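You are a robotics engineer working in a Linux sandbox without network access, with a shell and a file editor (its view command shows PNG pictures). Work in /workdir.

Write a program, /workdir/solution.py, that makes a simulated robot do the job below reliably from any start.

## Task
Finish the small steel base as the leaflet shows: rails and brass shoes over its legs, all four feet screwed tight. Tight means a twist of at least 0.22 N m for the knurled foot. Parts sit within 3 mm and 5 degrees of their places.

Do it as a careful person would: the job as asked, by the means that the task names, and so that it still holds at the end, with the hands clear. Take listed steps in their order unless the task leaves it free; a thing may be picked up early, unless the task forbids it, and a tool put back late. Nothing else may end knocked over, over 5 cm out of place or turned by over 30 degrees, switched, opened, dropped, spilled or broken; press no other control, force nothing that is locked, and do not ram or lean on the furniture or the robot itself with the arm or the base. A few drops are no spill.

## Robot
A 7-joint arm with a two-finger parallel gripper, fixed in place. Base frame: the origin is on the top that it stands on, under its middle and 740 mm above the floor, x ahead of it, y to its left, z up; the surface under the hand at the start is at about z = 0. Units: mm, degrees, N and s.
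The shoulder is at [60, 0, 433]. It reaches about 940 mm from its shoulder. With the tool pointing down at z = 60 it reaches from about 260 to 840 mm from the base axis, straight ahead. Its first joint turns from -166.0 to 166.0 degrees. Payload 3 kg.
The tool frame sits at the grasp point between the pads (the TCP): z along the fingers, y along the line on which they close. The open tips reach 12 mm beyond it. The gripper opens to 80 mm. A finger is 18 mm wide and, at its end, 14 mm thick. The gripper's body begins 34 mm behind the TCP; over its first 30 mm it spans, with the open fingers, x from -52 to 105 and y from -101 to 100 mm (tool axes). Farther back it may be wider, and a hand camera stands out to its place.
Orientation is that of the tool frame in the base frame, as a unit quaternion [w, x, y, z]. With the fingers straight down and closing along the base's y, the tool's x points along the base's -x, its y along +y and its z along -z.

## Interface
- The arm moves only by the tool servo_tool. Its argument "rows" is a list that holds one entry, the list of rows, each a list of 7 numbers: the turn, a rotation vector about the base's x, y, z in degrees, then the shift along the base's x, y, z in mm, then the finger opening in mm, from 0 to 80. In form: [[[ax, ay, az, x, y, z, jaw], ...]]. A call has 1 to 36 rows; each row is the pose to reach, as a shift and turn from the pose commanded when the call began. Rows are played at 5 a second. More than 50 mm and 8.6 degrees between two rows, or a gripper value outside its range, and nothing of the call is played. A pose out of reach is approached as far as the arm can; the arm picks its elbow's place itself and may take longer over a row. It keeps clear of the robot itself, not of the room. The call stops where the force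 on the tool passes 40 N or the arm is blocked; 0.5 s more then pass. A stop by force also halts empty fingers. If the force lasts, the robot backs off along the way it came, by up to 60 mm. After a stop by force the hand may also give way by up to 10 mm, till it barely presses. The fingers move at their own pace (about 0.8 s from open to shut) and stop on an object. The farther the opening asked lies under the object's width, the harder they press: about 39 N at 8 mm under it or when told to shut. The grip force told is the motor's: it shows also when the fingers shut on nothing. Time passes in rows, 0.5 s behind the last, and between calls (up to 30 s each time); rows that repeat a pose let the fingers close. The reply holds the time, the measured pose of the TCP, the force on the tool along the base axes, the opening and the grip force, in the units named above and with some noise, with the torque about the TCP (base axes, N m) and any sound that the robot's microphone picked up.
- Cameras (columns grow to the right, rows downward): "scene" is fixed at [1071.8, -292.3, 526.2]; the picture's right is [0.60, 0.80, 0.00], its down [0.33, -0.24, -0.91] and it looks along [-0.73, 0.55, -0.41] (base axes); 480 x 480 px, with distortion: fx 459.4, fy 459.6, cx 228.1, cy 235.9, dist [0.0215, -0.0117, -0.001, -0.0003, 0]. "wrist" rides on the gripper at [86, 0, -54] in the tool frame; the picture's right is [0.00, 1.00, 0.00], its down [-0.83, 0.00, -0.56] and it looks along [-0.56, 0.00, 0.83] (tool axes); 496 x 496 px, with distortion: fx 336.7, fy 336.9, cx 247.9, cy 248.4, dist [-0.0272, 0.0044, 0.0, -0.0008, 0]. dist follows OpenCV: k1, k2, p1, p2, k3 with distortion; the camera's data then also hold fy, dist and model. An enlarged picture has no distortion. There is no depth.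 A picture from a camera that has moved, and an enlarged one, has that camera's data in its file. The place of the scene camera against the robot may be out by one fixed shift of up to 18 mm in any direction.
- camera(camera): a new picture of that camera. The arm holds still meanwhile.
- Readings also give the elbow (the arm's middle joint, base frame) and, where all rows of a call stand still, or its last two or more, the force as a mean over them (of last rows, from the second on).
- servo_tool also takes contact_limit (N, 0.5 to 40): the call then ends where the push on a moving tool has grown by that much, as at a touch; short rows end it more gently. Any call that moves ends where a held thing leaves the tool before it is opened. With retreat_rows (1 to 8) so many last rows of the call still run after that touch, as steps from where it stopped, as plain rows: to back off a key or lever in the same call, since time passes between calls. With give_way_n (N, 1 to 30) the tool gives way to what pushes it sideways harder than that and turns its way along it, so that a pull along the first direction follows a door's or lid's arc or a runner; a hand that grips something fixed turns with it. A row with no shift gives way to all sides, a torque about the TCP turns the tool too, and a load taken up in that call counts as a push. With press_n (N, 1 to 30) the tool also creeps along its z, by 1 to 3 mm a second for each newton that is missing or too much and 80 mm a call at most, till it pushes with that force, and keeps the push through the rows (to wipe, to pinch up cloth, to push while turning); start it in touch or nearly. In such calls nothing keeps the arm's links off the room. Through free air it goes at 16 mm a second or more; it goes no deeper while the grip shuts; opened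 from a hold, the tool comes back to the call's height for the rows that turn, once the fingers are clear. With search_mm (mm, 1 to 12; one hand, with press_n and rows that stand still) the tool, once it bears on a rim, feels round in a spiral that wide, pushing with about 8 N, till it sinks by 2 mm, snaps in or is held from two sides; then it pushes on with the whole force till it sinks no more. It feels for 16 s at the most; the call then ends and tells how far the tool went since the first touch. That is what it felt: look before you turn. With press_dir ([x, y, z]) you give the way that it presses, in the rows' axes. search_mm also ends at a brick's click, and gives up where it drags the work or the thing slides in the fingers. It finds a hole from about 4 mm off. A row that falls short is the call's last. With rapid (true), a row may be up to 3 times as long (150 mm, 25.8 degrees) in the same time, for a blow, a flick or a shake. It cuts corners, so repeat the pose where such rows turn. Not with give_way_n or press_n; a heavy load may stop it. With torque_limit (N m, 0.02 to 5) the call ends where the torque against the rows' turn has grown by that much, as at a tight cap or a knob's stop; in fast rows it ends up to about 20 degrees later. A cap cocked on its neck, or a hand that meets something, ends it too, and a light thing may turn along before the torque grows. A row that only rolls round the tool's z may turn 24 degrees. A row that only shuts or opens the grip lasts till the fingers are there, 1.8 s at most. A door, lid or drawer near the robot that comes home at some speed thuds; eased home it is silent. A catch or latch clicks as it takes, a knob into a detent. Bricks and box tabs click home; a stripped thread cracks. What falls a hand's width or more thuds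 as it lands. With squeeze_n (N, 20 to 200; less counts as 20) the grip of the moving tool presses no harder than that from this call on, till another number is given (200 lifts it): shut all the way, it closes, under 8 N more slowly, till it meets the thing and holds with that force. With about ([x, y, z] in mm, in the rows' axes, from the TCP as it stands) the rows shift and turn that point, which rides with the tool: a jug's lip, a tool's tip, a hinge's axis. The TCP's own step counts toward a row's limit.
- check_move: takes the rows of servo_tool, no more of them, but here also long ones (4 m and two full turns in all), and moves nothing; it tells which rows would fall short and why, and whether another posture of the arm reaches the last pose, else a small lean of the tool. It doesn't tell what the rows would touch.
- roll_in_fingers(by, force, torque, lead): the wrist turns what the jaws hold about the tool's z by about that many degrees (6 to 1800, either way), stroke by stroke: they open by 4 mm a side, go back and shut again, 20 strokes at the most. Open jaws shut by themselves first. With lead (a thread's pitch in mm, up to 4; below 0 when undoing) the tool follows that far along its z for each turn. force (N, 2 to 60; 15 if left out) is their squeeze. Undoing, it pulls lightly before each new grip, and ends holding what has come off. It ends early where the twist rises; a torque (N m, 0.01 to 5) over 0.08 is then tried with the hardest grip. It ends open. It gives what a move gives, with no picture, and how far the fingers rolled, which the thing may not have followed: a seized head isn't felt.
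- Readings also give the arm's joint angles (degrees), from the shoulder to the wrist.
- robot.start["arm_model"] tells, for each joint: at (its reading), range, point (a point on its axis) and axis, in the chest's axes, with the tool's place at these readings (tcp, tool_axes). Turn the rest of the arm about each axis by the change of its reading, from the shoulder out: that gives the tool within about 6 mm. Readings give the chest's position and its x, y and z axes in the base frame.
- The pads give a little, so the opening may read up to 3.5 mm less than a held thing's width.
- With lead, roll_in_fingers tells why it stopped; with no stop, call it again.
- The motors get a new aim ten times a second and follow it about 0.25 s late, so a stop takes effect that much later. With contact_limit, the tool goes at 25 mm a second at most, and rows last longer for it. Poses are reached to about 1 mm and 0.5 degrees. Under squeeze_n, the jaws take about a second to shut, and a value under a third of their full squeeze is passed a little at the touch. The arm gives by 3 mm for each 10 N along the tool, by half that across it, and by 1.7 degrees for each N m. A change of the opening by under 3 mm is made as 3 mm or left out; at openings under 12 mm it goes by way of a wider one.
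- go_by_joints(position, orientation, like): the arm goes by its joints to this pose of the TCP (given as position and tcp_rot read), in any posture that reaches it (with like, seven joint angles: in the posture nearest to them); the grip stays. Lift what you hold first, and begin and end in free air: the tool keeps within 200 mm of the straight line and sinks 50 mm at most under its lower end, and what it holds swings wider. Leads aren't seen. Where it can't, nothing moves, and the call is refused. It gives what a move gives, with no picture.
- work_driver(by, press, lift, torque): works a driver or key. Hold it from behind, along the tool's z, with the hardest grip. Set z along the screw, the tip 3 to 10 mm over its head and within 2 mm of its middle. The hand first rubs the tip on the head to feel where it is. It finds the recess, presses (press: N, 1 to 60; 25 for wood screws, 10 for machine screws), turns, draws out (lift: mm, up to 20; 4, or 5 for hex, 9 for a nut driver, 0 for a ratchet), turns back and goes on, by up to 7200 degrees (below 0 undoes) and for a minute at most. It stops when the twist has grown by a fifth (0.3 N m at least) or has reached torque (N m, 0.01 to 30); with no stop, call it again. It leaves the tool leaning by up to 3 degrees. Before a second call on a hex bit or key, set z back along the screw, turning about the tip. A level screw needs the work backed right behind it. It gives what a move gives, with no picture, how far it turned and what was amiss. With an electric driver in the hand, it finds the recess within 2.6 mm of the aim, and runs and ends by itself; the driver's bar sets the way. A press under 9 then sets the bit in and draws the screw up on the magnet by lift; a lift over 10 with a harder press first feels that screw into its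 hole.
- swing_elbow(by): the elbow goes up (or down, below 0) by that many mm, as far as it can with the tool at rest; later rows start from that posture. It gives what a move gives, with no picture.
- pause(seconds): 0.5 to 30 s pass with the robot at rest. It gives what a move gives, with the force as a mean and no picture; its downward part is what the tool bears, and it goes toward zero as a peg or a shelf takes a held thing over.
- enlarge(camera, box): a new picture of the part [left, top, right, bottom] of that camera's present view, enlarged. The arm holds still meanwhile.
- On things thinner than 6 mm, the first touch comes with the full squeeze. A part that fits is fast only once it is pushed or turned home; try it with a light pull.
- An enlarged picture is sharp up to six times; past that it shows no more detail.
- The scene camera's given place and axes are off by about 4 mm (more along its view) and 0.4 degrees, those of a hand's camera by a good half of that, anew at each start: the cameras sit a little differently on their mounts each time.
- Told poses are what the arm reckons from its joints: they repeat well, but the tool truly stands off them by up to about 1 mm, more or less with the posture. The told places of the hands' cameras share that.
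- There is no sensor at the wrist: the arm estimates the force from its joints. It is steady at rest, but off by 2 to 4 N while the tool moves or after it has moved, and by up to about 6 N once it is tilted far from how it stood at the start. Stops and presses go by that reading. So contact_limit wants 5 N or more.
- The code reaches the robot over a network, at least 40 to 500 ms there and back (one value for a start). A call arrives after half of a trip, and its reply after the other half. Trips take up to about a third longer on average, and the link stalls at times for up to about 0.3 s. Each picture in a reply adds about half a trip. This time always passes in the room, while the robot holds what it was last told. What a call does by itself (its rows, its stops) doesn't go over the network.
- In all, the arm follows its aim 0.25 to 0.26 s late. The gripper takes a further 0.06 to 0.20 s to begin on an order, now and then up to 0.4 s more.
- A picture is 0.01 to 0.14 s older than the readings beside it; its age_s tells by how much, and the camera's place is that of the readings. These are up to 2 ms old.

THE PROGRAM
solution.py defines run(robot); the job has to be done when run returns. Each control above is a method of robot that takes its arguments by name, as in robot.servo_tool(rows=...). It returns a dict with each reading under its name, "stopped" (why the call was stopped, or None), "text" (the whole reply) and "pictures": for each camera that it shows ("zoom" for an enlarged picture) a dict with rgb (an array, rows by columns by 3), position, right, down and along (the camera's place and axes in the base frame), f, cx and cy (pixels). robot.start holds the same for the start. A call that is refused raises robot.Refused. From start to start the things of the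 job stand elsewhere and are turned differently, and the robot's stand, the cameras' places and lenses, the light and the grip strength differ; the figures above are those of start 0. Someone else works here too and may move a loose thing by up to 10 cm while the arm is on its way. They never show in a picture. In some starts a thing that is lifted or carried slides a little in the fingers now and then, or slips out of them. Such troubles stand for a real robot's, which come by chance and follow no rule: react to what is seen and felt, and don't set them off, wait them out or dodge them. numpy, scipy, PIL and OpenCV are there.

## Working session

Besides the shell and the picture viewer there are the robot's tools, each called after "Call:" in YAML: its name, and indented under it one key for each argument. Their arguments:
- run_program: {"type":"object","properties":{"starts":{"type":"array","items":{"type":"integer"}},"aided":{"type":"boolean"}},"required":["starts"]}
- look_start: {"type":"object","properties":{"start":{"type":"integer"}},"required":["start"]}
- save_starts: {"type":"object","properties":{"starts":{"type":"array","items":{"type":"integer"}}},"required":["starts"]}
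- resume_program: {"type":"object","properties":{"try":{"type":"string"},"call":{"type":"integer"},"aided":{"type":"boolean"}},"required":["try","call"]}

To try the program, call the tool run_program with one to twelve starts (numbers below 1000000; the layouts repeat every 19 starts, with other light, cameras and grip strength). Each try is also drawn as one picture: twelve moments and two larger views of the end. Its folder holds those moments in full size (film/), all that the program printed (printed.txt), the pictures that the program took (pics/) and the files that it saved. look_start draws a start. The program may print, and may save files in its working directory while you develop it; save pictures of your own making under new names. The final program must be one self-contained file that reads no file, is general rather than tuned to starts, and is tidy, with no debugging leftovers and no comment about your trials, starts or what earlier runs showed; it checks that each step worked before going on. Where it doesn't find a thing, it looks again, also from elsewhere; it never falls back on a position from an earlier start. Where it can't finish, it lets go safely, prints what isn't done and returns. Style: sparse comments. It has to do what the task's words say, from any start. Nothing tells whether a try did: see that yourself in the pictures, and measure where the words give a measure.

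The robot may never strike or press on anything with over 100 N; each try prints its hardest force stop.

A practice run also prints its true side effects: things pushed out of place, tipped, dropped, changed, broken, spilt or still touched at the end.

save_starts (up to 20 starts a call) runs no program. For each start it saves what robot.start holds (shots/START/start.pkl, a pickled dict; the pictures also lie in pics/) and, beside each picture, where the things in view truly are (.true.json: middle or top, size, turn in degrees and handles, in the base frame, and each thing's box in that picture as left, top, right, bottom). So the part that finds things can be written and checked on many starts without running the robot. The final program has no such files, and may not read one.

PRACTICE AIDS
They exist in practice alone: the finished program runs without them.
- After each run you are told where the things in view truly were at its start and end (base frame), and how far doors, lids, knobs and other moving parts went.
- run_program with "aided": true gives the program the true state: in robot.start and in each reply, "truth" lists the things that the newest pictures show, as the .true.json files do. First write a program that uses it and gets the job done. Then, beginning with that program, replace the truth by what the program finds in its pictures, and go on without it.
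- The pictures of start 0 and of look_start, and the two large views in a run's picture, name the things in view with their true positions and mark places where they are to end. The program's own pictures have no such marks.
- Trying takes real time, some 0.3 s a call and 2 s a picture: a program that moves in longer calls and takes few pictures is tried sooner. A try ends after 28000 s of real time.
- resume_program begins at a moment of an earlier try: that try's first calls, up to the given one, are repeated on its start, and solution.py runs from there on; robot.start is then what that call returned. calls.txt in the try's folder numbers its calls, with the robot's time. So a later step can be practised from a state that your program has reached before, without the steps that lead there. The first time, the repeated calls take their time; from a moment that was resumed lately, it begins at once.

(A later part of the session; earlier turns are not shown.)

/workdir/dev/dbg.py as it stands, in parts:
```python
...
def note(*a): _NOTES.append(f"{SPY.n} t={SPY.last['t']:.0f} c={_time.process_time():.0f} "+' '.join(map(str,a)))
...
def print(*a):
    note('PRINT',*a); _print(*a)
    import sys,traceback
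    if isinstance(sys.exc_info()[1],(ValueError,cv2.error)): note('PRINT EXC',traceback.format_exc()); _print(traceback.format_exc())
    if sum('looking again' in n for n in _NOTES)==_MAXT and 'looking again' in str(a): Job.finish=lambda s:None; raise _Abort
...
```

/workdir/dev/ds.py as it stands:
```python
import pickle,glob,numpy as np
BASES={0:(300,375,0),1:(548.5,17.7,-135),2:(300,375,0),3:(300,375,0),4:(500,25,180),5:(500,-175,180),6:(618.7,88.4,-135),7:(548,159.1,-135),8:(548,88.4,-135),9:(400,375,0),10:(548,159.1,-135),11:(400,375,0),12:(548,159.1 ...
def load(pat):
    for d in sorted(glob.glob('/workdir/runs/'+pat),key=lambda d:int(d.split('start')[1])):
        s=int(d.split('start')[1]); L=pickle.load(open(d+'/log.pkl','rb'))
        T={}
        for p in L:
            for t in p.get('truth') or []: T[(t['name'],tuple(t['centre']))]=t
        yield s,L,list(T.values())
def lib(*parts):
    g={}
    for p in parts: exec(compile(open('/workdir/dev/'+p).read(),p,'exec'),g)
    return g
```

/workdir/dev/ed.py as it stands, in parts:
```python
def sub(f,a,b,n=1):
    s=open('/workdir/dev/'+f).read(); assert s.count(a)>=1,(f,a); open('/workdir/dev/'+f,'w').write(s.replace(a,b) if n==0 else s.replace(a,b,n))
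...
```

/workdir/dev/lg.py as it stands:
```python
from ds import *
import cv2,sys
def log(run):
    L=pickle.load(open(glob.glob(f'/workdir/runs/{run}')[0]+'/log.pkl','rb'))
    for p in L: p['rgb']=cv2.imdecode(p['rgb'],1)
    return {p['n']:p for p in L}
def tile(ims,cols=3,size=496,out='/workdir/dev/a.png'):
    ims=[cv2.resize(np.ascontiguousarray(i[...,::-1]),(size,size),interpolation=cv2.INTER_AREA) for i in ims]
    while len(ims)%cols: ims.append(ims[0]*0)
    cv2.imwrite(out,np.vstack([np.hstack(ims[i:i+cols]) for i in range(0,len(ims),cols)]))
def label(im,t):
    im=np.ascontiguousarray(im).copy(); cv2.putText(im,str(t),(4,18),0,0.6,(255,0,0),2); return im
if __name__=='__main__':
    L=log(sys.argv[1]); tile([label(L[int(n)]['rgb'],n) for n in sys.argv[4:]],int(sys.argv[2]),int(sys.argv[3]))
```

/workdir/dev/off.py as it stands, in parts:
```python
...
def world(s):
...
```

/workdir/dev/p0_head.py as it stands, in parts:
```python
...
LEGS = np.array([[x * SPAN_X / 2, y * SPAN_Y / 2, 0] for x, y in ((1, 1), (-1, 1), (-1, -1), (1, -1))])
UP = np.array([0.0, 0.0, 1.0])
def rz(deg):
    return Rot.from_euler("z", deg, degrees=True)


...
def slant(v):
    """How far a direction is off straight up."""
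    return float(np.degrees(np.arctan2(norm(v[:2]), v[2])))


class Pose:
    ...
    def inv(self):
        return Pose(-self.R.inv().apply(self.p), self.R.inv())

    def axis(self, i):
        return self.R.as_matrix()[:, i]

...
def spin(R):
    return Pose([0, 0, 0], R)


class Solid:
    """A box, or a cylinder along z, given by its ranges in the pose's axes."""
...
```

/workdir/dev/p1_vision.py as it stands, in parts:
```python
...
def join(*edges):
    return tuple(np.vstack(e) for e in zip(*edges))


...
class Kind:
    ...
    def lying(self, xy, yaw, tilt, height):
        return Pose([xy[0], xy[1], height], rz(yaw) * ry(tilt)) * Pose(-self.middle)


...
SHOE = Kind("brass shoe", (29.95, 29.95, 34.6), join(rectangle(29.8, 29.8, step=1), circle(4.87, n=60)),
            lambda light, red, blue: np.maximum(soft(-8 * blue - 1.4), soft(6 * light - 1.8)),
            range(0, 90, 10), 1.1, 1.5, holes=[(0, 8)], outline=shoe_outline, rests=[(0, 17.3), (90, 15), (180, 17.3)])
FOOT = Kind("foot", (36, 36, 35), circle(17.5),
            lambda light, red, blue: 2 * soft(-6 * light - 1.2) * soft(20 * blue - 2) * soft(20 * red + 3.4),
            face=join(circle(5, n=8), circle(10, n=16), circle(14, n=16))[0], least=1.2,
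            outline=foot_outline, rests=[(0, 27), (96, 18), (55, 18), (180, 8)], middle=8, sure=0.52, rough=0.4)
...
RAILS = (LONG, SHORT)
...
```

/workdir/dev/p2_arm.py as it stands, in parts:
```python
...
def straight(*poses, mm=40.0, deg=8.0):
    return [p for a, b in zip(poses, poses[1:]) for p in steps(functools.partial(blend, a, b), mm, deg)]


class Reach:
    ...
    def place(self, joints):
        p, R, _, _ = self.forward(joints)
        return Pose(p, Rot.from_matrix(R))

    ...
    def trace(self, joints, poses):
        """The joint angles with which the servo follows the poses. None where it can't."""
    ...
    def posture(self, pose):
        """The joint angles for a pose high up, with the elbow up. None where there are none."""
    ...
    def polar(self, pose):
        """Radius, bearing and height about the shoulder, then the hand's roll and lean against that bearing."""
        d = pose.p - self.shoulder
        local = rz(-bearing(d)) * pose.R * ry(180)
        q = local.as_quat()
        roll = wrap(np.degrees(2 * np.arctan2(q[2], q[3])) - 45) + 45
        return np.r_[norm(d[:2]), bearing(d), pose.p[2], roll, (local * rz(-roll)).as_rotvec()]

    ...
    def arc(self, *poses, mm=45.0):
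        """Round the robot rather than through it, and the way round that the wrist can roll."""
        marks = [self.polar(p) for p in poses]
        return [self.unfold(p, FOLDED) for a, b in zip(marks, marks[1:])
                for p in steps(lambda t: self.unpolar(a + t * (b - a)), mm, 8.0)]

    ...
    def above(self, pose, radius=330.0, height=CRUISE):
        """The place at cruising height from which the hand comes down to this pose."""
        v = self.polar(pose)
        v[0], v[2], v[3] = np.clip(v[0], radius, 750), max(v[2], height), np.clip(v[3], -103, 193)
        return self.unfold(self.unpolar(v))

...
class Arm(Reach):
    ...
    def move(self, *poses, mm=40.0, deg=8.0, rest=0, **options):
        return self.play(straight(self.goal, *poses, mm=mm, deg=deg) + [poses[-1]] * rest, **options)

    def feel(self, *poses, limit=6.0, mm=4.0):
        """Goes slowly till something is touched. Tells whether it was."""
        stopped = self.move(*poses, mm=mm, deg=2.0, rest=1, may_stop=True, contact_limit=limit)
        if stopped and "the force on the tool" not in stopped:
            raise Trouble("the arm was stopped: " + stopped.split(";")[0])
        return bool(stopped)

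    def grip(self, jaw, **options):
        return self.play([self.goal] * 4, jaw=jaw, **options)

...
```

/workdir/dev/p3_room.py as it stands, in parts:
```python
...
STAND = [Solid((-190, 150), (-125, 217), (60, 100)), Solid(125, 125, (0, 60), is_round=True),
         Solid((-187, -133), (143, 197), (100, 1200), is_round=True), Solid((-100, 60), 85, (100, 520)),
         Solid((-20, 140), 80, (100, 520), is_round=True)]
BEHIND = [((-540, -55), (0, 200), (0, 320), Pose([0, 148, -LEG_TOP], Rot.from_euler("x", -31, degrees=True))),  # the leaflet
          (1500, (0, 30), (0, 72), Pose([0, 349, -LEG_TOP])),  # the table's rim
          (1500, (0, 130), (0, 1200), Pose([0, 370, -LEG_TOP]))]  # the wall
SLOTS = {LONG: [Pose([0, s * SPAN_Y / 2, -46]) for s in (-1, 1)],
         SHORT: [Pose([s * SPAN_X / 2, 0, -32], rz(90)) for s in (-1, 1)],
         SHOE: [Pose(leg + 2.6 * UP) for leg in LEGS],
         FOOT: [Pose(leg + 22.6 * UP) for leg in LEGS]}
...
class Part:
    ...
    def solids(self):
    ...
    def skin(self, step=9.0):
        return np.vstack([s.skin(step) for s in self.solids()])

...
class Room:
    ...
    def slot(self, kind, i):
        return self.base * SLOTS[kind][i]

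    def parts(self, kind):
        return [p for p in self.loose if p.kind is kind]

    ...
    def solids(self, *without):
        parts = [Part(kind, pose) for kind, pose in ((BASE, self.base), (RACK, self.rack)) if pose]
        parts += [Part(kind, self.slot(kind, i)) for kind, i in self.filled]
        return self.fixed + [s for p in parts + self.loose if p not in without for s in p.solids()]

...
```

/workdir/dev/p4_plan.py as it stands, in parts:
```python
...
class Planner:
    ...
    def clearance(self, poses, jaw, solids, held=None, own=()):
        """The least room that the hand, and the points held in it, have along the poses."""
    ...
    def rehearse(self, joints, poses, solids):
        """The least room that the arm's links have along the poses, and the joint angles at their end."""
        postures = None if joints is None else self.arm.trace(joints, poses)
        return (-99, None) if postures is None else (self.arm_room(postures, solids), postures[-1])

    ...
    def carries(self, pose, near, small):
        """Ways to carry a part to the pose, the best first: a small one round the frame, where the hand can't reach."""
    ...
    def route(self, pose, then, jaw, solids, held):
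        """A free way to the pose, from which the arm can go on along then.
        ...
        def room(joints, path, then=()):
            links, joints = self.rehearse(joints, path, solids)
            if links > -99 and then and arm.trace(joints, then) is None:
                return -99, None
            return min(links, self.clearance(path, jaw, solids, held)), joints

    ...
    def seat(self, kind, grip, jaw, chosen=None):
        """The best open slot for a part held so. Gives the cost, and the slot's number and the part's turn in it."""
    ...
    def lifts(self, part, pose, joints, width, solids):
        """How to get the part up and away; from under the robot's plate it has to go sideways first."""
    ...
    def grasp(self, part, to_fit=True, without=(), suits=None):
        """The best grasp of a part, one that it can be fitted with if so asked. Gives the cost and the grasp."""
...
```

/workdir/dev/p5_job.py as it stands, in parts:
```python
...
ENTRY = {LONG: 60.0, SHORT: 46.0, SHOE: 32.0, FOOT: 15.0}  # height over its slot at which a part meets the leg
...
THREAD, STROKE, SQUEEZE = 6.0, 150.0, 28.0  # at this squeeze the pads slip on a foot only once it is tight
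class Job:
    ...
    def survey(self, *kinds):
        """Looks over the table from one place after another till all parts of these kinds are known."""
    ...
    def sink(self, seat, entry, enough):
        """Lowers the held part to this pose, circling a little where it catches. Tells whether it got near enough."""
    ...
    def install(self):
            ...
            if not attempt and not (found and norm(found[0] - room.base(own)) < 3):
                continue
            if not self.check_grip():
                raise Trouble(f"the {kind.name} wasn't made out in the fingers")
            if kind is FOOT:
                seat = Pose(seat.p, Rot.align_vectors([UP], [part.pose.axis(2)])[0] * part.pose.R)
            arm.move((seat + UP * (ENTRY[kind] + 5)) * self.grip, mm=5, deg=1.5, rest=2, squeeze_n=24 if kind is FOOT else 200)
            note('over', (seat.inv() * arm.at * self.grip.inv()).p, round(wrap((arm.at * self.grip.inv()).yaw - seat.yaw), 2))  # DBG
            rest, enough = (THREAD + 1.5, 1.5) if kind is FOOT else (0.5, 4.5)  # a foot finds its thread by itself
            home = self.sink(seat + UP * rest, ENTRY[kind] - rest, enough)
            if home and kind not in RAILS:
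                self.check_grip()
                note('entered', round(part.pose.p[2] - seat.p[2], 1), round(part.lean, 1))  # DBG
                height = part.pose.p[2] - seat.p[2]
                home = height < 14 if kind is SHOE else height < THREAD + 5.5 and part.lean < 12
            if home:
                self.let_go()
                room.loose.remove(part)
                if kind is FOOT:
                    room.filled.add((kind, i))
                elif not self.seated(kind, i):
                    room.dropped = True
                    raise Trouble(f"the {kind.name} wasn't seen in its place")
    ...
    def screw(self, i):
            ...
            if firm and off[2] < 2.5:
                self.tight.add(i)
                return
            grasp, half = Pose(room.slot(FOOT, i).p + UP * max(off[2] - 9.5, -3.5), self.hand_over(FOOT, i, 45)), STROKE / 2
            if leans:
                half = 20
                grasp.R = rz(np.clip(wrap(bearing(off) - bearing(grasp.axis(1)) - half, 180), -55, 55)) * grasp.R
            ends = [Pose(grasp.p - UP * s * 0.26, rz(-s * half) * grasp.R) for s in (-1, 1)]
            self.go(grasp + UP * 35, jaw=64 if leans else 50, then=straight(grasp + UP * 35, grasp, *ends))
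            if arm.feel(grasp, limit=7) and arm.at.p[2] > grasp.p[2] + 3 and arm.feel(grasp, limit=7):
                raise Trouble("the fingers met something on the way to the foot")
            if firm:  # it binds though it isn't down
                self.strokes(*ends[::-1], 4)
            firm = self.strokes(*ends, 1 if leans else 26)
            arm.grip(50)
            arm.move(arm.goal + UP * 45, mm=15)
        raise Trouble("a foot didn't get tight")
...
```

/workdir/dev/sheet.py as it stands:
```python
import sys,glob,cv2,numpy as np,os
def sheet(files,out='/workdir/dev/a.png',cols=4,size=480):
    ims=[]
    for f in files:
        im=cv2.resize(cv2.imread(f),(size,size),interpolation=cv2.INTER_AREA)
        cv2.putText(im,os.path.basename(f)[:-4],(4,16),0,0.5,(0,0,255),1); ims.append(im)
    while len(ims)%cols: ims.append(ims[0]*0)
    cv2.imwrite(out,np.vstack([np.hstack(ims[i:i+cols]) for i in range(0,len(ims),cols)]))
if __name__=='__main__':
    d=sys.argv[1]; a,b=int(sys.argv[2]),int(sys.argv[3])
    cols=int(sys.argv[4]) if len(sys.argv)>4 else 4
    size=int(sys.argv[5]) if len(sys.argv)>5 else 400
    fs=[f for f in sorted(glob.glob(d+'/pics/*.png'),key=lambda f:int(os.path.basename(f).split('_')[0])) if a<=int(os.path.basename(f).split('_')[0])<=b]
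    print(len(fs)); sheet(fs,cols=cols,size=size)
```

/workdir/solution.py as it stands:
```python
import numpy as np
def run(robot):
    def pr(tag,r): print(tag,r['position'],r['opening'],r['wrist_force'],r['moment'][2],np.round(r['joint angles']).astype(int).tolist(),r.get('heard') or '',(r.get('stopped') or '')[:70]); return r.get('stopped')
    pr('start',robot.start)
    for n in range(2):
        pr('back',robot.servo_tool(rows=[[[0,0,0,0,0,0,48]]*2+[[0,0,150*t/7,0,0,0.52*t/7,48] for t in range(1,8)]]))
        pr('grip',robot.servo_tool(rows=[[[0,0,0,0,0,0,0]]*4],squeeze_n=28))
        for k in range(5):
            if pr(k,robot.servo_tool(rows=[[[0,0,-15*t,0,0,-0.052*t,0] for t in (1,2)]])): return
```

Call:
resume_program:
  try: "035_start193"
  call: 462
  aided: true

```text
start 193: the program ran to its end; ended at 1090 s after 14 calls; force stops 0; side effects: sb foot3 is still touched; picture: runs/043_start193/film.png
truly, at the start (base frame, mm): long walnut rail middle [101.0, 327.0, 7.0], turned 87.0 degrees; long walnut rail middle [-1.0, 328.0, 7.0], turned 84.0 degrees; short maple rail middle [501.0, 393.0, 7.0], turned 89.0 degrees; short maple rail middle [617.0, 365.0, 7.0], turned 77.0 degrees; brass leg shoe middle [460.0, 106.0, 17.0], turned 179.0 degrees; brass leg shoe middle [250.0, 158.0, 17.0], turned 41.0 degrees; brass leg shoe middle [397.0, 124.0, 17.0], turned 122.0 degrees; brass leg shoe middle [336.0, 178.0, 17.0], turned 89.0 degrees; knurled foot middle [179.0, 224.0, 18.0], turned 43.0 degrees; knurled foot middle [717.0, 204.0, 18.0], turned 51.0 degrees; knurled foot middle [603.0, 182.0, 21.0], turned 177.0 degrees; knurled foot middle [547.0, 109.0, 18.0], turned -65.0 degrees; small steel base middle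 [300.0, 375.0, 70.0], turned 0.0 degrees
truly, at the end (base frame, mm): long walnut rail middle [299.0, 453.0, 87.0], turned -180.0 degrees; long walnut rail middle [300.0, 293.0, 87.0], turned 0.0 degrees; short maple rail middle [425.0, 373.0, 101.0], turned 90.0 degrees; short maple rail middle [174.0, 372.0, 101.0], turned 90.0 degrees; brass leg shoe middle [424.0, 453.0, 125.0], turned -90.0 degrees; brass leg shoe middle [175.0, 292.0, 125.0], turned 0.0 degrees; brass leg shoe middle [175.0, 453.0, 125.0], turned 178.0 degrees; brass leg shoe middle [424.0, 294.0, 125.0], turned 90.0 degrees; knurled foot middle [405.0, -2.0, 18.0], turned 58.0 degrees; knurled foot middle [175.0, 453.0, 146.0], turned -15.0 degrees; knurled foot middle [603.0, 182.0, 21.0], turned 177.0 degrees; knurled foot middle [175.0, 293.0, 147.0], turned -127.0 degrees; small steel base middle [300.0, 373.0, 70.0], turned 0.0 degrees; leaflet middle [0.0, 624.0, 133.0], turned 0.0 degrees
start [175.4, 292.2, 155.7] 34.3 [-2.9, 0.5, -3.2] 0.07 [50, 6, 14, 169, -15, 5, 40]  
back [175.5, 292.7, 157.7] 48.3 [-0.8, 1.5, 0.2] 0.05 [18, 9, 39, 167, -43, 8, -90]  
grip [175.5, 292.5, 157.7] 34.3 [-5.0, -0.2, 8.0] 0.08 [18, 9, 39, 167, -43, 8, -89]  
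0 [175.4, 292.2, 157.6] 34.3 [-1.7, 0.6, -5.6] 0.14 [24, 8, 34, 168, -38, 7, -64]  
1 [175.3, 291.8, 157.3] 34.3 [-0.9, 2.6, -6.4] 0.05 [30, 7, 29, 168, -32, 6, -37]  
2 [175.4, 292.4, 156.9] 34.3 [-2.3, -2.7, -1.7] 0.08 [37, 7, 24, 169, -26, 6, -12]  
3 [175.5, 292.3, 155.9] 34.3 [1.7, 3.4, -7.6] 0.03 [44, 6, 18, 169, -22, 5, 15]  
4 [175.6, 292.4, 155.9] 34.3 [1.1, 0.4, -5.9] 0.0 [50, 6, 14, 169, -15, 5, 40]  
back [175.2, 292.9, 158.1] 48.3 [0.7, -0.1, 1.2] 0.01 [16, 9, 41, 167, -42, 8, -90]  
grip [175.2, 292.4, 157.9] 34.3 [-7.1, -6.0, 20.3] 0.12 [16, 9, 41, 167, -42, 9, -90]  
0 [174.5, 293.1, 157.6] 34.3 [-0.5, 1.5, -5.4] 0.04 [23, 8, 35, 168, -37, 7, -64]  
1 [175.0, 292.5, 157.4] 34.3 [-1.9, -1.7, -3.5] 0.02 [29, 7, 30, 168, -32, 7, -38]  
2 [175.0, 292.5, 156.5] 34.3 [-6.9, -2.9, 5.7] 0.13 [36, 7, 24, 168, -27, 6, -11]  
3 [175.6, 292.2, 156.3] 34.3 [-1.9, 0.9, -4.4] 0.27 [42, 6, 20, 169, -21, 6, 15]  
4 [175.2, 292.8, 156.0] 34.3 [1.1, 2.5, -4.9] 0.01 [49, 6, 15, 169, -16, 5, 41]
```

```bash
cd /workdir; head -5 runs/035_start195/printed.txt | cut -c1-150; python - <<'E'
import json,glob,os
fs=sorted(glob.glob('runs/035_start195/pics/*.json'),key=lambda f:int(os.path.basename(f).split('_')[0]))
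print(' '.join(f"{os.path.basename(f)[:-5].replace('_zoom','z').replace('_wrist','W')}:{','.join(str(round(x)) for x in json.load(open(f))['position'])}" for f in fs if 190<=int(os.path.basename(f).split('_')[0])<=420))
E
```

```text
the fingers missed the brass shoe; looking again
the arm was stopped: stopped in row 7: the held thing left the tool; looking again
the arm was stopped: stopped in row 10: the held thing left the tool; looking again
the arm was stopped: stopped in row 21: the held thing left the tool; looking again
no loose brass shoe was found; looking again
190z:373,-39,250 192z:372,-270,264 195W:194,-186,145 200W:193,-180,172 202z:374,-91,250 203W:374,-91,250 210W:374,-91,261 214z:624,-264,264 216z:624,-331,239 219z:623,-105,266 224W:274,-400,128 228W:275,-401,157 231z:622,-292,236 233z:680,-264,254 235z:567,-264,252 237z:679,-104,253 239z:622,-292,235 240W:622,-292,235 247W:624,-291,247 251z:365,-97,266 253z:299,-97,240 256W:438,17,142 261z:437,17,170 263z:287,-96,249 264z:287,-96,249 268z:287,-96,190 271z:287,-96,275 276z:621,-256,265 278z:644,-315,250 283W:436,-21,172 288z:424,-33,199 290z:568,-255,277 292z:622,-255,265 294z:622,-317,250 296z:568,-255,277 297z:568,-255,277 300z:567,-255,217 304z:567,-255,302 306z:564,-96,252 308z:555,-156,228 313W:529,75,103 318z:533,73,139 320z:523,-95,206 321z:523,-95,206 325z:522,-95,147 328z:523,-95,231 330z:364,-257,267 332z:298,-257,240 338W:590,110,142 348W:497,-176,780 349z:497,-176,780 354W:498,-45,779 355z:498,-45,779 356z:498,-45,779 360z:365,-256,265 362z:299,-255,240 367W:588,102,142 378W:496,-176,780 379z:496,-176,780 383W:497,-46,780 384z:497,-46,779 388z:418,5,235 392W:512,66,153 396z:504,60,180 405W:498,-46,780 406z:498,-46,780 411z:374,-339,235 413z:430,-330,225 418W:521,34,171
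```

```bash
cd /workdir; python - <<'E'
import json,glob,os,sys
sys.path.insert(0,'dev')
from sheet import sheet
fs=sorted(glob.glob('runs/035_start195/pics/*.json'),key=lambda f:int(os.path.basename(f).split('_')[0]))
print(' '.join(f"{os.path.basename(f)[:-5].replace('_zoom','z').replace('_wrist','W')}:{','.join(str(round(x)) for x in json.load(open(f))['position'])}" for f in fs if 418<=int(os.path.basename(f).split('_')[0])<=440))
sheet([f[:-4]+'png' for f in fs if int(os.path.basename(f).split('_')[0]) in (405,418,422,423,424,425,426,427,428,429,430,431,432,433)][:5],cols=5,size=360)
E
```

```text
418W:521,34,171 422z:505,19,199 430W:496,-177,779 431z:496,-177,779 436W:497,-46,780 440z:307,-201,267
```

View /workdir/dev/a.png

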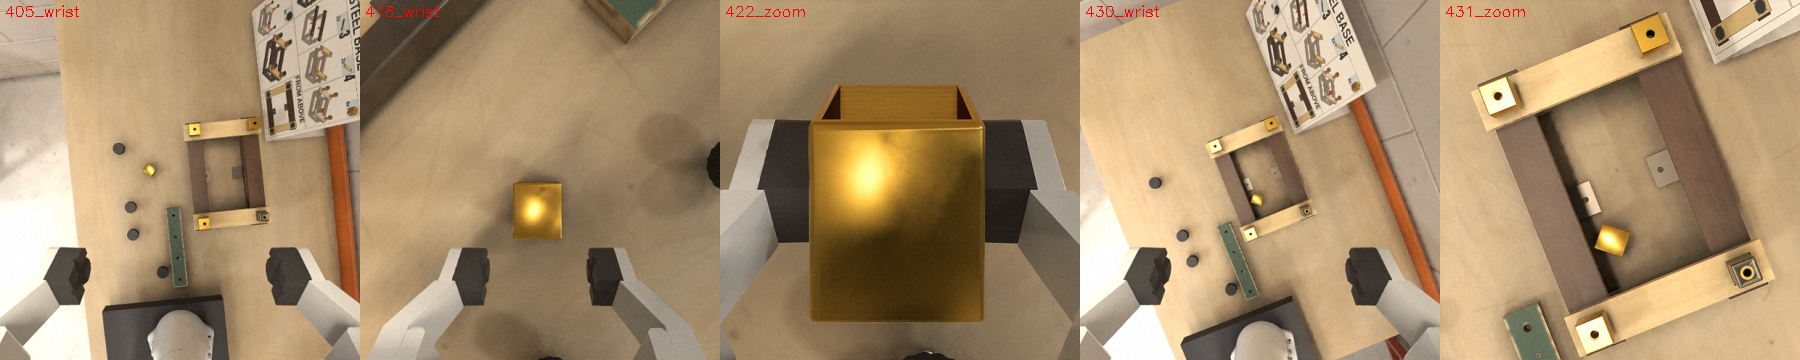

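```bash
cd /workdir; cat dev/off.py | head -70; cat dev/full.sh dev/clean.sh; cat runs/035_start195/pics/422_zoom.json | head -c 600
```

```text
# offline planner test on true layouts
from ds import *
import maps,sys,time
g=lib('p0_head.py','p1_vision.py','p2_arm.py','p3_room.py','p4_plan.py','p5_job.py'); g['note']=lambda *a:None; globals().update(g)
np.set_printoptions(suppress=True,linewidth=200,precision=0)
class R:
    Refused=KeyError
    def __init__(s,n): s.start=pickle.load(open(f'/workdir/shots/{n}/start.pkl','rb'))
def world(s):
    job=Job(R(s)); room=job.room; b=BASES[s]; room.base=Pose([b[0],b[1],140],rz(b[2])); room.fixed+=[Solid(*r,room.base*p) for *r,p in BEHIND]; room.rack=room.base*Pose([213,-166,-121])
    ij=np.stack(np.meshgrid(np.arange(361),np.arange(361)),-1)*5+room.CORNER; q=room.base.inv()(np.c_[ij.reshape(-1,2),np.zeros(361*361)]).reshape(361,361,3)
    room.table=(q[...,1]>-420)&(q[...,1]<300)&(np.abs(q[...,0])<650)&~((q[...,1]>153)&(q[...,0]<-90))
    for t in maps.truth(s):
        K={'long':LONG,'shor':SHORT,'bras':SHOE,'knur':FOOT}.get(t['name'][:4])
        if K:
            tilt=t['tilt']; P=Pose(np.array(t['centre'])-UP*.4*(K is FOOT),rz(t['yaw'])*ry(tilt))*Pose([0,0,K.size[2]/2])
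            p=Part(K,P)
            if all(norm(p.middle-o.middle)>10 for o in room.loose): room.loose.append(p)
    if s==18: room.loose+=[Part(SHOE,Pose([177,188,34.6],rz(25))),Part(FOOT,Pose([175,90,35]))]
    return job
def dry(job):
    room=job.room; pl=job.planner; out=[]
    def pick(G):
        job.held,job.grip=G.part,G.grip; K=G.part.kind
        out.append(f"{K.name[:2]}/t{slant(-(G.part.pose*G.grip).axis(2)):.0f}{'j%d'%(G.jaw-G.width) if G.jaw-G.width<13 else ''}{'L' if len(G.lifts)>2 else ''}"); return True
    def install():
        K=job.held.kind; c,(i,_)=pl.seat(K,job.grip,K.size[1]+10); room.filled.add((K,i)); room.loose.remove(job.held); job.held=None
        if c>8: out.append(f'seat{c:.0f}')
    def set_down(lean,**w):
        p=job.held; m=p.middle; T=pl.berth(p,job.grip,lean,**w); p.pose=T*job.grip.inv(); job.held=None
        if lean==TIPPING: p.pose=p.kind.lying(p.middle,bearing(p.pose.axis(2)),*p.kind.rests[1])
        out.append(f"MOVE{lean} {m[:2]}>{p.middle[:2]}")
    def tow(p):
        G=pl.tow(p)
        if G: pose=p.pose*G.grip; m,y=p.middle,p.pose.yaw; p.pose=G.lifts[-1]*G.lifts[0].inv()*p.pose; out.append(f"TOW t{slant(-pose.axis(2)):.0f} sp{job.arm.spare(pose):.0f} {(p.middle-m)[:2]} {wrap(p.pose.yaw-y):.0f}")
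        return bool(G)
    job.pick,job.set_down,job.tow,job.install,job.survey,job.aim=pick,set_down,tow,install,lambda *k:None,lambda *k:None
    job.examine=lambda p:setattr(p,'examined',True)
    for K in SLOTS:
        for n in range(18):
            if not(room.parts(K) and room.open_slots(K)): break
            t0=time.time()
            try: job.advance(K)
            except Trouble as e: out.append(f"FAIL {e} {[p.middle for p in room.parts(K)]}"); break
            finally:
                if time.time()-t0>15: out.append(f"[{time.time()-t0:.0f}s]")
        else: out.append('LOOP')
    return ' '.join(out).replace('. ',' ').replace('.]',']')
if __name__=='__main__':
    for s in map(int,sys.argv[1:]): print(s,dry(world(s)),flush=True)
#!/bin/bash
cd /workdir/dev; ./mk.sh p0_head.py p1_vision.py p2_arm.py p3_room.py p4_plan.py p5_job.py "$@"
#!/bin/bash
cd /workdir/dev; cat p0_head.py p1_vision.py p2_arm.py p3_room.py p4_plan.py p5_job.py | grep -v '# DBG' > ../solution.py; python3 -m py_compile ../solution.py; grep -n "note(" ../solution.py; python3 -m pyflakes ../solution.py 2>/dev/null; wc -l ../solution.py
{"position": [505.2, 18.6, 199.4], "right": [-0.7034, 0.7108, -0.0027], "down": [0.7106, 0.7033, 0.0205], "along": [0.0164, 0.0126, -0.9998], "f": 701.3, "cx": 251.4, "cy": -28.5, "age_s": 0.026}
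```

```bash
cd /workdir/dev; cat > cr.py <<'E'
# carry routes: shoe/foot from a spot to every slot; draws them
from off import *
import cv2
def case(s,at,yaw,tilt,slot,K=SHOE,lean=90):
    job=world(s); room,arm,pl=job.room,job.arm,job.planner
    room.filled={(k,i) for k in RAILS for i in range(2)}|{(SHOE,i) for i in range(4) if i!=slot or K is FOOT}|{(FOOT,i) for i in range(4) if i!=slot and K is FOOT}
    room.loose=[]; p=Part(K,K.lying(np.array([*at,0.]),yaw,*next(r for r in K.rests if abs(r[0]-lean)<8))); room.loose=[p]
    G=pl.grasp(p)
    if not G: return job,None
    G=G[1]; pose=G.lifts[-1]*p.pose*G.grip; arm.goal=pose; arm.opening=30
    top=arm.above(pose); arm.joints=arm.trace(arm.posture(top),arm.arc(top,pose))[-1]
    c,(i,turn)=pl.seat(K,G.grip,40); seat=room.slot(K,i)*spin(rz(turn)); over=(seat+UP*(ENTRY[K]+28))*G.grip
    r=pl.route(over,straight(over,seat*G.grip),30,room.solids(p),Part(K,G.grip.inv()).skin(14))
    return job,(pose,r)
def pts(job,pose,r):
    path=[pose]+r[0]
    if r[1]:
        j=job.arm.trace(job.arm.joints,r[0])[-1]; path+=[job.arm.place(q) for q in np.linspace(j,r[1][1],12)]+r[2]
    return np.array([q.p for q in path])
if __name__=='__main__':
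    for yaw in (-45,135):
        job,(pose,r)=case(5,(520,35),yaw,0,0); print(job.room.base(LEGS)[:,:2].tolist(), 'swing',r[1] is not None, slant(-pose.axis(2)))
        print(pts(job,pose,r).round().astype(int).tolist())
E
python cr.py
```

```text
Traceback (most recent call last):
  File "/workdir/dev/cr.py", line 22, in <module>
    job,(pose,r)=case(5,(520,35),yaw,0,0); print(job.room.base(LEGS)[:,:2].tolist(), 'swing',r[1] is not None, slant(-pose.axis(2)))
        ^^^^^^^^
TypeError: cannot unpack non-iterable NoneType object
```

```bash
cd /workdir/dev; sed -i 's/for yaw in (-45,135)/for yaw in (45,)/' cr.py; python cr.py
```

```text
[[375.0, -255.0], [625.0, -255.0], [625.0, -95.00000000000001], [375.0, -94.99999999999999]] swing True 49.000000000000014
[[520, 35, 107], [520, 35, 117], [520, 35, 133], [520, 35, 157], [520, 35, 189], [520, 35, 224], [520, 35, 255], [520, 35, 280], [520, 35, 295], [520, 35, 305], [519, 28, 305], [518, 20, 305], [517, 9, 305], [515, -3, 305], [512, -19, 305], [508, -37, 305], [502, -58, 305], [494, -81, 305], [484, -105, 305], [473, -129, 305], [460, -153, 305], [446, -174, 305], [433, -192, 305], [420, -208, 305], [408, -221, 305], [398, -232, 305], [390, -240, 305], [383, -246, 305], [378, -251, 305], [373, -255, 305], [373, -255, 305], [373, -256, 305], [373, -256, 305], [373, -257, 305], [373, -258, 305], [373, -258, 305], [374, -258, 306], [373, -258, 306], [373, -257, 305], [373, -257, 305], [373, -256, 305], [373, -255, 305], [373, -255, 295], [373, -255, 275], [373, -255, 245], [373, -255, 215], [373, -255, 195], [373, -255, 185]]
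```

```bash
cd /workdir/dev; cat > cr2.py <<'E'
from cr import *
job,(pose,r)=case(5,(520,35),45,0,0); arm,pl,room=job.arm,job.planner,job.room; p=room.loose[0]
G=pl.grasp(p)[1]; c,(i,turn)=pl.seat(SHOE,G.grip,40); seat=room.slot(SHOE,i)*spin(rz(turn)); over=(seat+UP*60)*G.grip
held=Part(SHOE,G.grip.inv()).skin(14); solids=room.solids(p)
print(arm.polar(pose),arm.polar(over),arm.joints)
for path in pl.carries(over,False,True):
    links,j=pl.rehearse(arm.joints,path,solids)
    print(len(path),round(links),j,round(pl.clearance(path,30,solids,held)),[q.p[:2].round().astype(int).tolist() for q in path[::6]])
E
python cr2.py
```

```text
[461.   4. 107.  41.  -1.   1.   0.] [404. -39. 185.  39.   0.  -1.  -0.] [ 18.  43.  -5. 109. -21.  73. -17.]
36 30 [ -23.    9.  -19.  154.  117.   32. -154.] 30 [[520, 35], [516, 31], [491, 4], [452, -29], [437, -48], [405, -195]]
26 30 [ -29.    8.  -13.  154.  117.   32. -154.] 30 [[520, 35], [518, 20], [494, -81], [420, -208], [373, -255]]
37 30 [ -23.    8.  -19.  154.  117.   32. -154.] 30 [[520, 35], [516, 31], [491, 4], [452, -29], [438, -48], [421, -204], [373, -255]]
54 30 [-129.   64.   78.  162.   47.  -31. -120.] 22 [[520, 35], [529, 33], [595, 15], [677, -15], [704, -44], [717, -205], [700, -325], [590, -320], [424, -283]]
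27 30 [ -35.    8.   -7.  154.  117.   31. -155.] 30 [[520, 35], [520, 20], [503, -83], [438, -219], [393, -272]]
54 30 [-129.   63.   78.  162.   47.  -31. -120.] 22 [[520, 35], [529, 33], [595, 15], [677, -15], [704, -44], [717, -205], [700, -325], [594, -317], [420, -274]]
47 30 [-128.   59.   76.  163.   39.  -28. -111.] 30 [[520, 35], [529, 33], [595, 15], [677, -15], [678, -28], [503, -39], [437, -60], [394, -219]]
44 30 [ -23.    9.  -19.  154.  117.   32. -154.] 30 [[520, 35], [516, 31], [491, 4], [452, -29], [437, -48], [407, -179], [316, -311], [373, -255]]
```

```bash
cd /workdir/dev; cat > cr3.py <<'E'
from cr import *
def stat(s):
    job=world(s); room,arm,pl=job.room,job.arm,job.planner; out=[]
    room.filled={(k,i) for k in RAILS for i in range(2)}; room.loose=[p for p in room.loose if p.kind not in RAILS]
    for K in (SHOE,FOOT):
        for _ in range(4):
            gs=[g for g in map(pl.grasp,room.parts(K)) if g]
            if not gs: out.append('none'); break
            G=min(gs,key=lambda g:g[0])[1]; p=G.part
            pose=G.lifts[-1]*p.pose*G.grip; arm.goal=pose; arm.opening=30
            top=arm.above(pose); arm.joints=arm.trace(arm.posture(top),arm.arc(top,pose))[-1]
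            c,(i,turn)=pl.seat(K,G.grip,40); seat=room.slot(K,i)*spin(rz(turn)); over=(seat+UP*(ENTRY[K]+28))*G.grip
            r=pl.route(over,straight(over,seat*G.grip),30,room.solids(p),Part(K,G.grip.inv()).skin(14))
            P=room.base.inv()(pts(job,pose,r)); ins=((np.abs(P[:,0])<118)&(np.abs(P[:,1])<73)).sum()
            out.append(f"{ins}/{len(P)}{'s' if r[1] else ''}"); room.filled.add((K,i)); room.loose.remove(p)
    return ' '.join(out)
for s in map(int,sys.argv[1:]): print(s,BASES[s],stat(s),flush=True)
E
(timeout 560 python cr3.py 0 1 2 3 4 5 6 7 8 9 > o1.txt & timeout 560 python cr3.py 10 11 12 13 14 15 16 17 18 > o2.txt; wait); cat o1.txt o2.txt
```

```text
0 (300, 375, 0) 0/44 0/34 0/33 none 4/23 0/45 0/21 0/8
1 (548.5, 17.7, -135) 0/15 0/30 0/23 0/63 0/24 0/43 0/20 0/20
2 (300, 375, 0) 2/24 0/49 0/26 0/9 0/41 0/21 0/18 1/14
3 (300, 375, 0) 0/43 0/39 0/11 1/16 0/42 0/24 8/27 none
4 (500, 25, 180) 5/26 0/36 0/31 none 0/20 6/24 0/38 0/14
5 (500, -175, 180) 0/16 0/31 0/26 none 4/25 0/17 0/57 0/13
6 (618.7, 88.4, -135) 0/11 0/27 0/34 0/47 0/30 0/37 0/14 9/22
7 (548, 159.1, -135) 0/25 0/16 0/30 none 0/28 0/20 0/29 none
8 (548, 88.4, -135) 0/19 0/30 0/26 none 0/23 0/14 0/30 0/18
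9 (400, 375, 0) 0/45 0/16 0/38 none 0/17 0/43 0/15 0/21
10 (548, 159.1, -135) 0/18 0/18 0/42 0/38 0/21 0/22 0/35 7/51s
11 (400, 375, 0) 0/44 0/28 0/36 0/11 0/43 0/16 0/21 0/11
12 (548, 159.1, -135) 0/18 0/36 0/49 none 0/26 0/28 0/26 0/35
13 (500, -175, 180) 0/20 0/39 0/12 none 4/26 0/14 0/42 none
14 (548, 159.1, -135) 0/15 0/31 none 0/26 0/24 0/36 0/16
15 (400, 375, 0) 0/32 0/10 0/39 0/8 0/45 0/22 0/35 0/10
16 (300.5, -406.6, 135) 0/29 4/43 0/31 none 0/23 0/42 0/31 none
17 (618.7, 88.4, -135) 0/20 0/33 0/33 none 0/35 0/24 0/17 none
18 (548, 159.1, -135) 0/18 0/28 none 0/33 0/26 0/24 0/31
```

```bash
cd /workdir; tail -22 runs/033_start177/solution.py | cut -c1-220; cat dev/ed.py dev/mk.sh
```

```text
    finally:
        note('real',round(_time.time()-t0))
        _pk.dump(_LOG,open('log.pkl','wb')); open('spy.txt','w').write('\n'.join(_CALLS)); open('notes.txt','w').write('\n'.join(_NOTES)+'\n')

MOUNT=[0.5, 0.05, 0.3, -1.31, -1.31, 1.37]

_prepare=Job.prepare
def _prep(self,tries=3):
    room=self.room
    self.eyes.mount=np.array(MOUNT); room.base=Pose([619,88,140],rz(-135)); room.base+=np.array([589.,-55.5,0])-room.slot(FOOT,0).p*[1,1,0]
    room.fixed=STAND+[Solid(*r,room.base*p) for *r,p in BEHIND]
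    room.filled={(k,i) for k in SLOTS for i in range(len(SLOTS[k]))}; self.tight={1,2,3}
    self.arm.jaw=46; self.survey()
Job.prepare=_prep
_init=Job.__init__
def _init2(self,robot):
    note('KEYS',list(robot.start),list(robot.start.get('pictures',{})))
    robot.start['pictures']={c:robot.camera(camera=c)['pictures'][c] for c in ('scene','wrist')}
    _init(self,robot)
    m,ch=robot.start['arm_model'],np.array(robot.start['chest axes']); self.arm.tcp=np.array(m['tcp'])@ch+robot.start['chest position'],(np.array(m['tool_axes'])@ch).T
    note('model',self.arm.place(self.arm.joints).p,self.arm.at.p,angle(self.arm.place(self.arm.joints).R,self.arm.at.R))
Job.__init__=_init2
def sub(f,a,b,n=1):
    s=open('/workdir/dev/'+f).read(); assert s.count(a)>=1,(f,a); open('/workdir/dev/'+f,'w').write(s.replace(a,b) if n==0 else s.replace(a,b,n))
def cut(f,a,b,new):
    s=open('/workdir/dev/'+f).read(); i=s.index(a); j=s.index(b,i) if b else len(s); open('/workdir/dev/'+f,'w').write(s[:i]+new+s[j:])
#!/bin/bash
cd /workdir/dev; cat "$@" dbg.py > ../solution.py; python3 -m py_compile ../solution.py
```

```bash
cd /workdir/dev; python - <<'E'
from ed import *
sub('p5_job.py','''            rest, enough = (THREAD + 1.5, 1.5) if kind is FOOT else (0.5, 4.5)  # a foot finds its thread by itself
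            home = self.sink(seat + UP * rest, ENTRY[kind] - rest, enough)
''','''            rest, enough = (THREAD + 1.5, 1.5) if kind is FOOT else (0.5, 4.5)
            home = self.sink(seat + UP * rest, ENTRY[kind] - rest, enough)
            if home and kind is FOOT:  # let go above its thread, or under a side load, it may tip out of the bore
                arm.feel(Pose([*arm.at.p[:2], (seat * self.grip).p[2] + THREAD], arm.goal.R), limit=8, mm=1.0)
                note('eased', round(arm.at.p[2] - (seat * self.grip).p[2], 1), arm.at.p - arm.goal.p)  # DBG
                arm.move(arm.at, rest=2)
''')
sub('p5_job.py','jaw=64 if leans else 50','jaw=80 if leans else 50')
E
cat > res190.py <<'E'

def _tip(robot):
    G=np.zeros(3); Q=Rot.identity()
    def go(p,jaw,n=1,rest=3,R=(0,0,0),**k):
        nonlocal G,Q
        d=np.array(p)-G; R=Rot.from_rotvec(R,degrees=True); w=(R*Q.inv()).as_rotvec(degrees=True)
        r=robot.servo_tool(rows=[[[*map(float,np.r_[w,d]*min((t+1)/n,1)),jaw] for t in range(n+rest)]],**k); G=np.array(p,float); Q=R
        return r
    def foot():
        T=[t for t in robot.camera(camera="wrist")['truth'] if t['name']=='knurled foot' and np.hypot(t['centre'][0]-175,t['centre'][1]-293)<110]
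        return T[0]['tilt'] if T else 99
    Z=UP; C=np.array([0.1,1.2,0.7]); rng=np.random.default_rng(SEED)
    go(C,0); go(C-Z*2.7,0,n=5); B=np.array([0.2,0.2,-1.7]); go(B,0); go(B,46); foot()
    for i in range(30):
        h=rng.uniform(2,3.5); d=np.r_[rng.uniform(-1.6,1.6,2),0]; w=np.r_[rng.uniform(-2,2,2),0]
        go(B,46,rest=1); go(B,0,squeeze_n=24); go(B+Z*5,0,n=6,rest=0); go(B+Z*h+d,0,n=3,R=w); foot(); go(G,46,R=w); f=foot()
        if f>3: break
    print('tipped',i,f)
    return go(G+Z*85,46,n=5)
def _prep(self,tries=3):
    room=self.room
    room.base=Pose([299.5,373,140])
    room.fixed=STAND+[Solid(*r,room.base*p) for *r,p in BEHIND]
    room.filled={(k,i) for k in SLOTS for i in range(len(SLOTS[k]))}; self.tight={0,1,3}
    self.arm.jaw=46; self.survey()
Job.prepare=_prep
_init=Job.__init__
def _init2(self,robot):
    m=robot.start['arm_model']; robot.start.update(_tip(robot)); robot.start['arm_model']=m
    robot.start['pictures']={c:robot.camera(camera=c)['pictures'][c] for c in ('scene','wrist')}
    _init(self,robot)
    ch=np.array(robot.start['chest axes']); self.arm.tcp=np.array(m['tcp'])@ch+robot.start['chest position'],(np.array(m['tool_axes'])@ch).T
Job.__init__=_init2
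_strokes=Job.strokes
def _st(self,a,b,most):
    if most>4: raise _Abort
    return _strokes(self,a,b,most)
Job.strokes=_st
Job.finish=lambda s:None
_MAXT=2
E
./full.sh; echo "SEED=1" >> ../solution.py; cat res190.py >> ../solution.py
```

```text
(no output)
```

Call:
resume_program:
  try: "035_start190"
  call: 465
  aided: true

```text
start 190: the program ran to its end; ended at 1168 s after 93 calls; force stops 0; side effects: none; picture: runs/044_start190/film.png
truly, at the start (base frame, mm): long walnut rail middle [90.0, 334.0, 7.0], turned 93.0 degrees; long walnut rail middle [-6.0, 325.0, 7.0], turned 90.0 degrees; short maple rail middle [503.0, 382.0, 7.0], turned 89.0 degrees; short maple rail middle [612.0, 433.0, 7.0], turned 79.0 degrees; brass leg shoe middle [419.0, 87.0, 17.0], turned -156.0 degrees; brass leg shoe middle [246.0, 240.0, 17.0], turned -121.0 degrees; brass leg shoe middle [475.0, 70.0, 17.0], turned -56.0 degrees; brass leg shoe middle [239.0, 140.0, 17.0], turned -160.0 degrees; knurled foot middle [325.0, 226.0, 18.0], turned 120.0 degrees; knurled foot middle [478.0, 147.0, 18.0], turned -86.0 degrees; knurled foot middle [312.0, 100.0, 18.0], turned 7.0 degrees; knurled foot middle [617.0, 210.0, 22.0], turned 0.0 degrees; small steel base middle [300.0, 375.0, 70.0], turned 0.0 degrees
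truly, at the end (base frame, mm): long walnut rail middle [298.0, 453.0, 87.0], turned -180.0 degrees; long walnut rail middle [300.0, 293.0, 87.0], turned -180.0 degrees; short maple rail middle [425.0, 373.0, 101.0], turned 90.0 degrees; short maple rail middle [175.0, 372.0, 101.0], turned 90.0 degrees; brass leg shoe middle [424.0, 454.0, 125.0], turned -90.0 degrees; brass leg shoe middle [425.0, 294.0, 125.0], turned -90.0 degrees; brass leg shoe middle [174.0, 452.0, 125.0], turned -1.0 degrees; brass leg shoe middle [175.0, 292.0, 125.0], turned -180.0 degrees; knurled foot middle [174.0, 452.0, 146.0], turned 31.0 degrees; knurled foot middle [174.0, 288.0, 151.0], turned -83.0 degrees; knurled foot middle [312.0, 100.0, 18.0], turned 7.0 degrees; knurled foot middle [617.0, 210.0, 22.0], turned 0.0 degrees; small steel base middle [299.0, 373.0, 70.0], turned 0.0 degrees; leaflet middle [8.0, 621.0, 133.0], turned 1.0 degrees
tipped 0 34
```

```bash
cd /workdir; cut -c1-150 runs/044_start190/notes.txt | tail -32; cd dev; python - <<'E'
from lg import *
L=log('044_start190'); ks=sorted(L); print(ks)
tile([label(L[k]['rgb'],str(k)) for k in ks if k>20 and L[k]['tag']=='zoom'][-15:],5,300)
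E
```

```text
38 t=1076 c=3 foot 2 [ 1.14 11.52  4.16]
43 t=1084 c=4 fit_rails 0.73 [301.62 367.45 140.  ] 0.4
47 t=1093 c=4 spot foot's head 0.45 [-1.3 16.8  2.3] 1.0
47 t=1093 c=4 spot foot's head 0.17 [-2.6  4.5 -6.4] 0.53
47 t=1093 c=4 spot foot's head 0.22 [ 0.6 28.8 -1.4] 0.66
48 t=1093 c=4 spot foot's head 0.31 [-1.4 17.1  3.1] 1.0
48 t=1093 c=4 spot foot's head 0.13 [-2.6  3.6 -6. ] 0.5
48 t=1093 c=4 spot foot's head 0.22 [-2.2 -3.9 -2.8] 0.29
50 t=1096 c=4 spot foot's head 0.37 [-0.4 16.6  2.5] 1.0
50 t=1096 c=4 spot foot's head 0.16 [ 8.3 10.2 -0.3] 0.65
50 t=1096 c=4 spot foot's head 0.23 [-1.   8.6 -1.5] 0.73
51 t=1096 c=4 spot foot's head 0.62 [-2.2 17.9 -0.1] 1.0
53 t=1099 c=4 spot foot's head 0.45 [ 0.5 -0.3 -0.1] 1.0
55 t=1102 c=4 spot foot's head 0.46 [ 0.6 -2.2 -1.2] 1.0
55 t=1102 c=4 spot foot's head 0.24 [ -2.2 -10.9  -1.5] 0.7
57 t=1104 c=4 spot foot's head 0.32 [ 1.7 -1.6 -2.4] 1.0
57 t=1104 c=4 spot foot's head 0.33 [  6.6 -10.1  -4.3] 0.66
59 t=1106 c=5 spot foot's head 0.34 [-0.8 -0.5 -2.1] 1.0
61 t=1110 c=5 spot foot's head 0.15 [ 2.8 -0.5 -2.9] 1.0
63 t=1112 c=5 spot foot's head 0.11 [ 3.2  0.5 -3.8] 1.0
63 t=1112 c=5 spot foot's head 0.09 [ 5.9 -8.4  0.4] 0.78
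65 t=1114 c=5 spot foot's head 0.23 [ 2.6 -1.  -1.6] 1.0
65 t=1114 c=5 foot 2 [-2.17 17.92  2.86]
74 t=1132 c=5 stroke 0.1 [ 0.06  0.01 -0.05  0.04 -0.01] 35.3 [-1.92 -1.62  0.56]
78 t=1139 c=5 spot foot's head 0.92 [-4.6 -1.6  4.3] 1.0
80 t=1142 c=5 spot foot's head 0.72 [ 0.4 -0.5  2.1] 1.0
80 t=1142 c=5 foot 2 [-4.4  -1.71  8.75]
85 t=1150 c=6 fit_rails 0.74 [301.52 367.55 140.  ] 0.4
89 t=1159 c=6 spot foot's head 0.93 [-4.5 -2.2  4.3] 1.0
91 t=1161 c=6 spot foot's head 0.7 [1.  0.3 1.8] 1.0
91 t=1161 c=6 foot 2 [-3.87 -2.13  9.28]
93 t=1167 c=6 real 116
[5, 10, 12, 14, 15, 19, 23, 24, 26, 28, 30, 32, 34, 36, 38, 42, 43, 47, 48, 50, 51, 53, 55, 57, 59, 61, 63, 65, 78, 80, 84, 85, 89, 91]
```

View /workdir/dev/a.png

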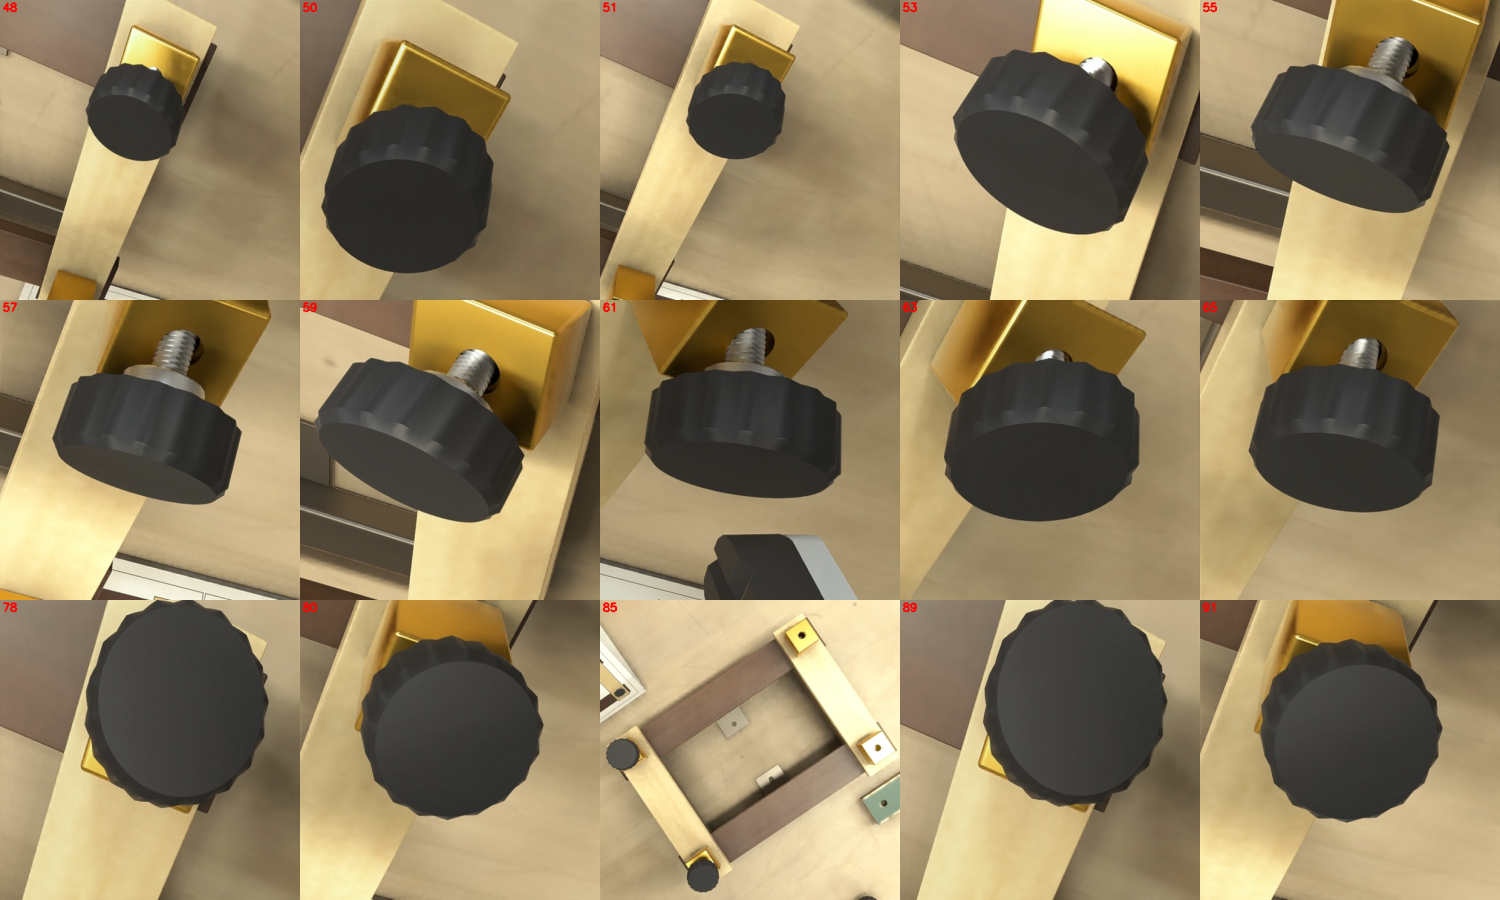

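```bash
cd /workdir; dev/full.sh; wc -l solution.py
```

```text
2032 solution.py
```

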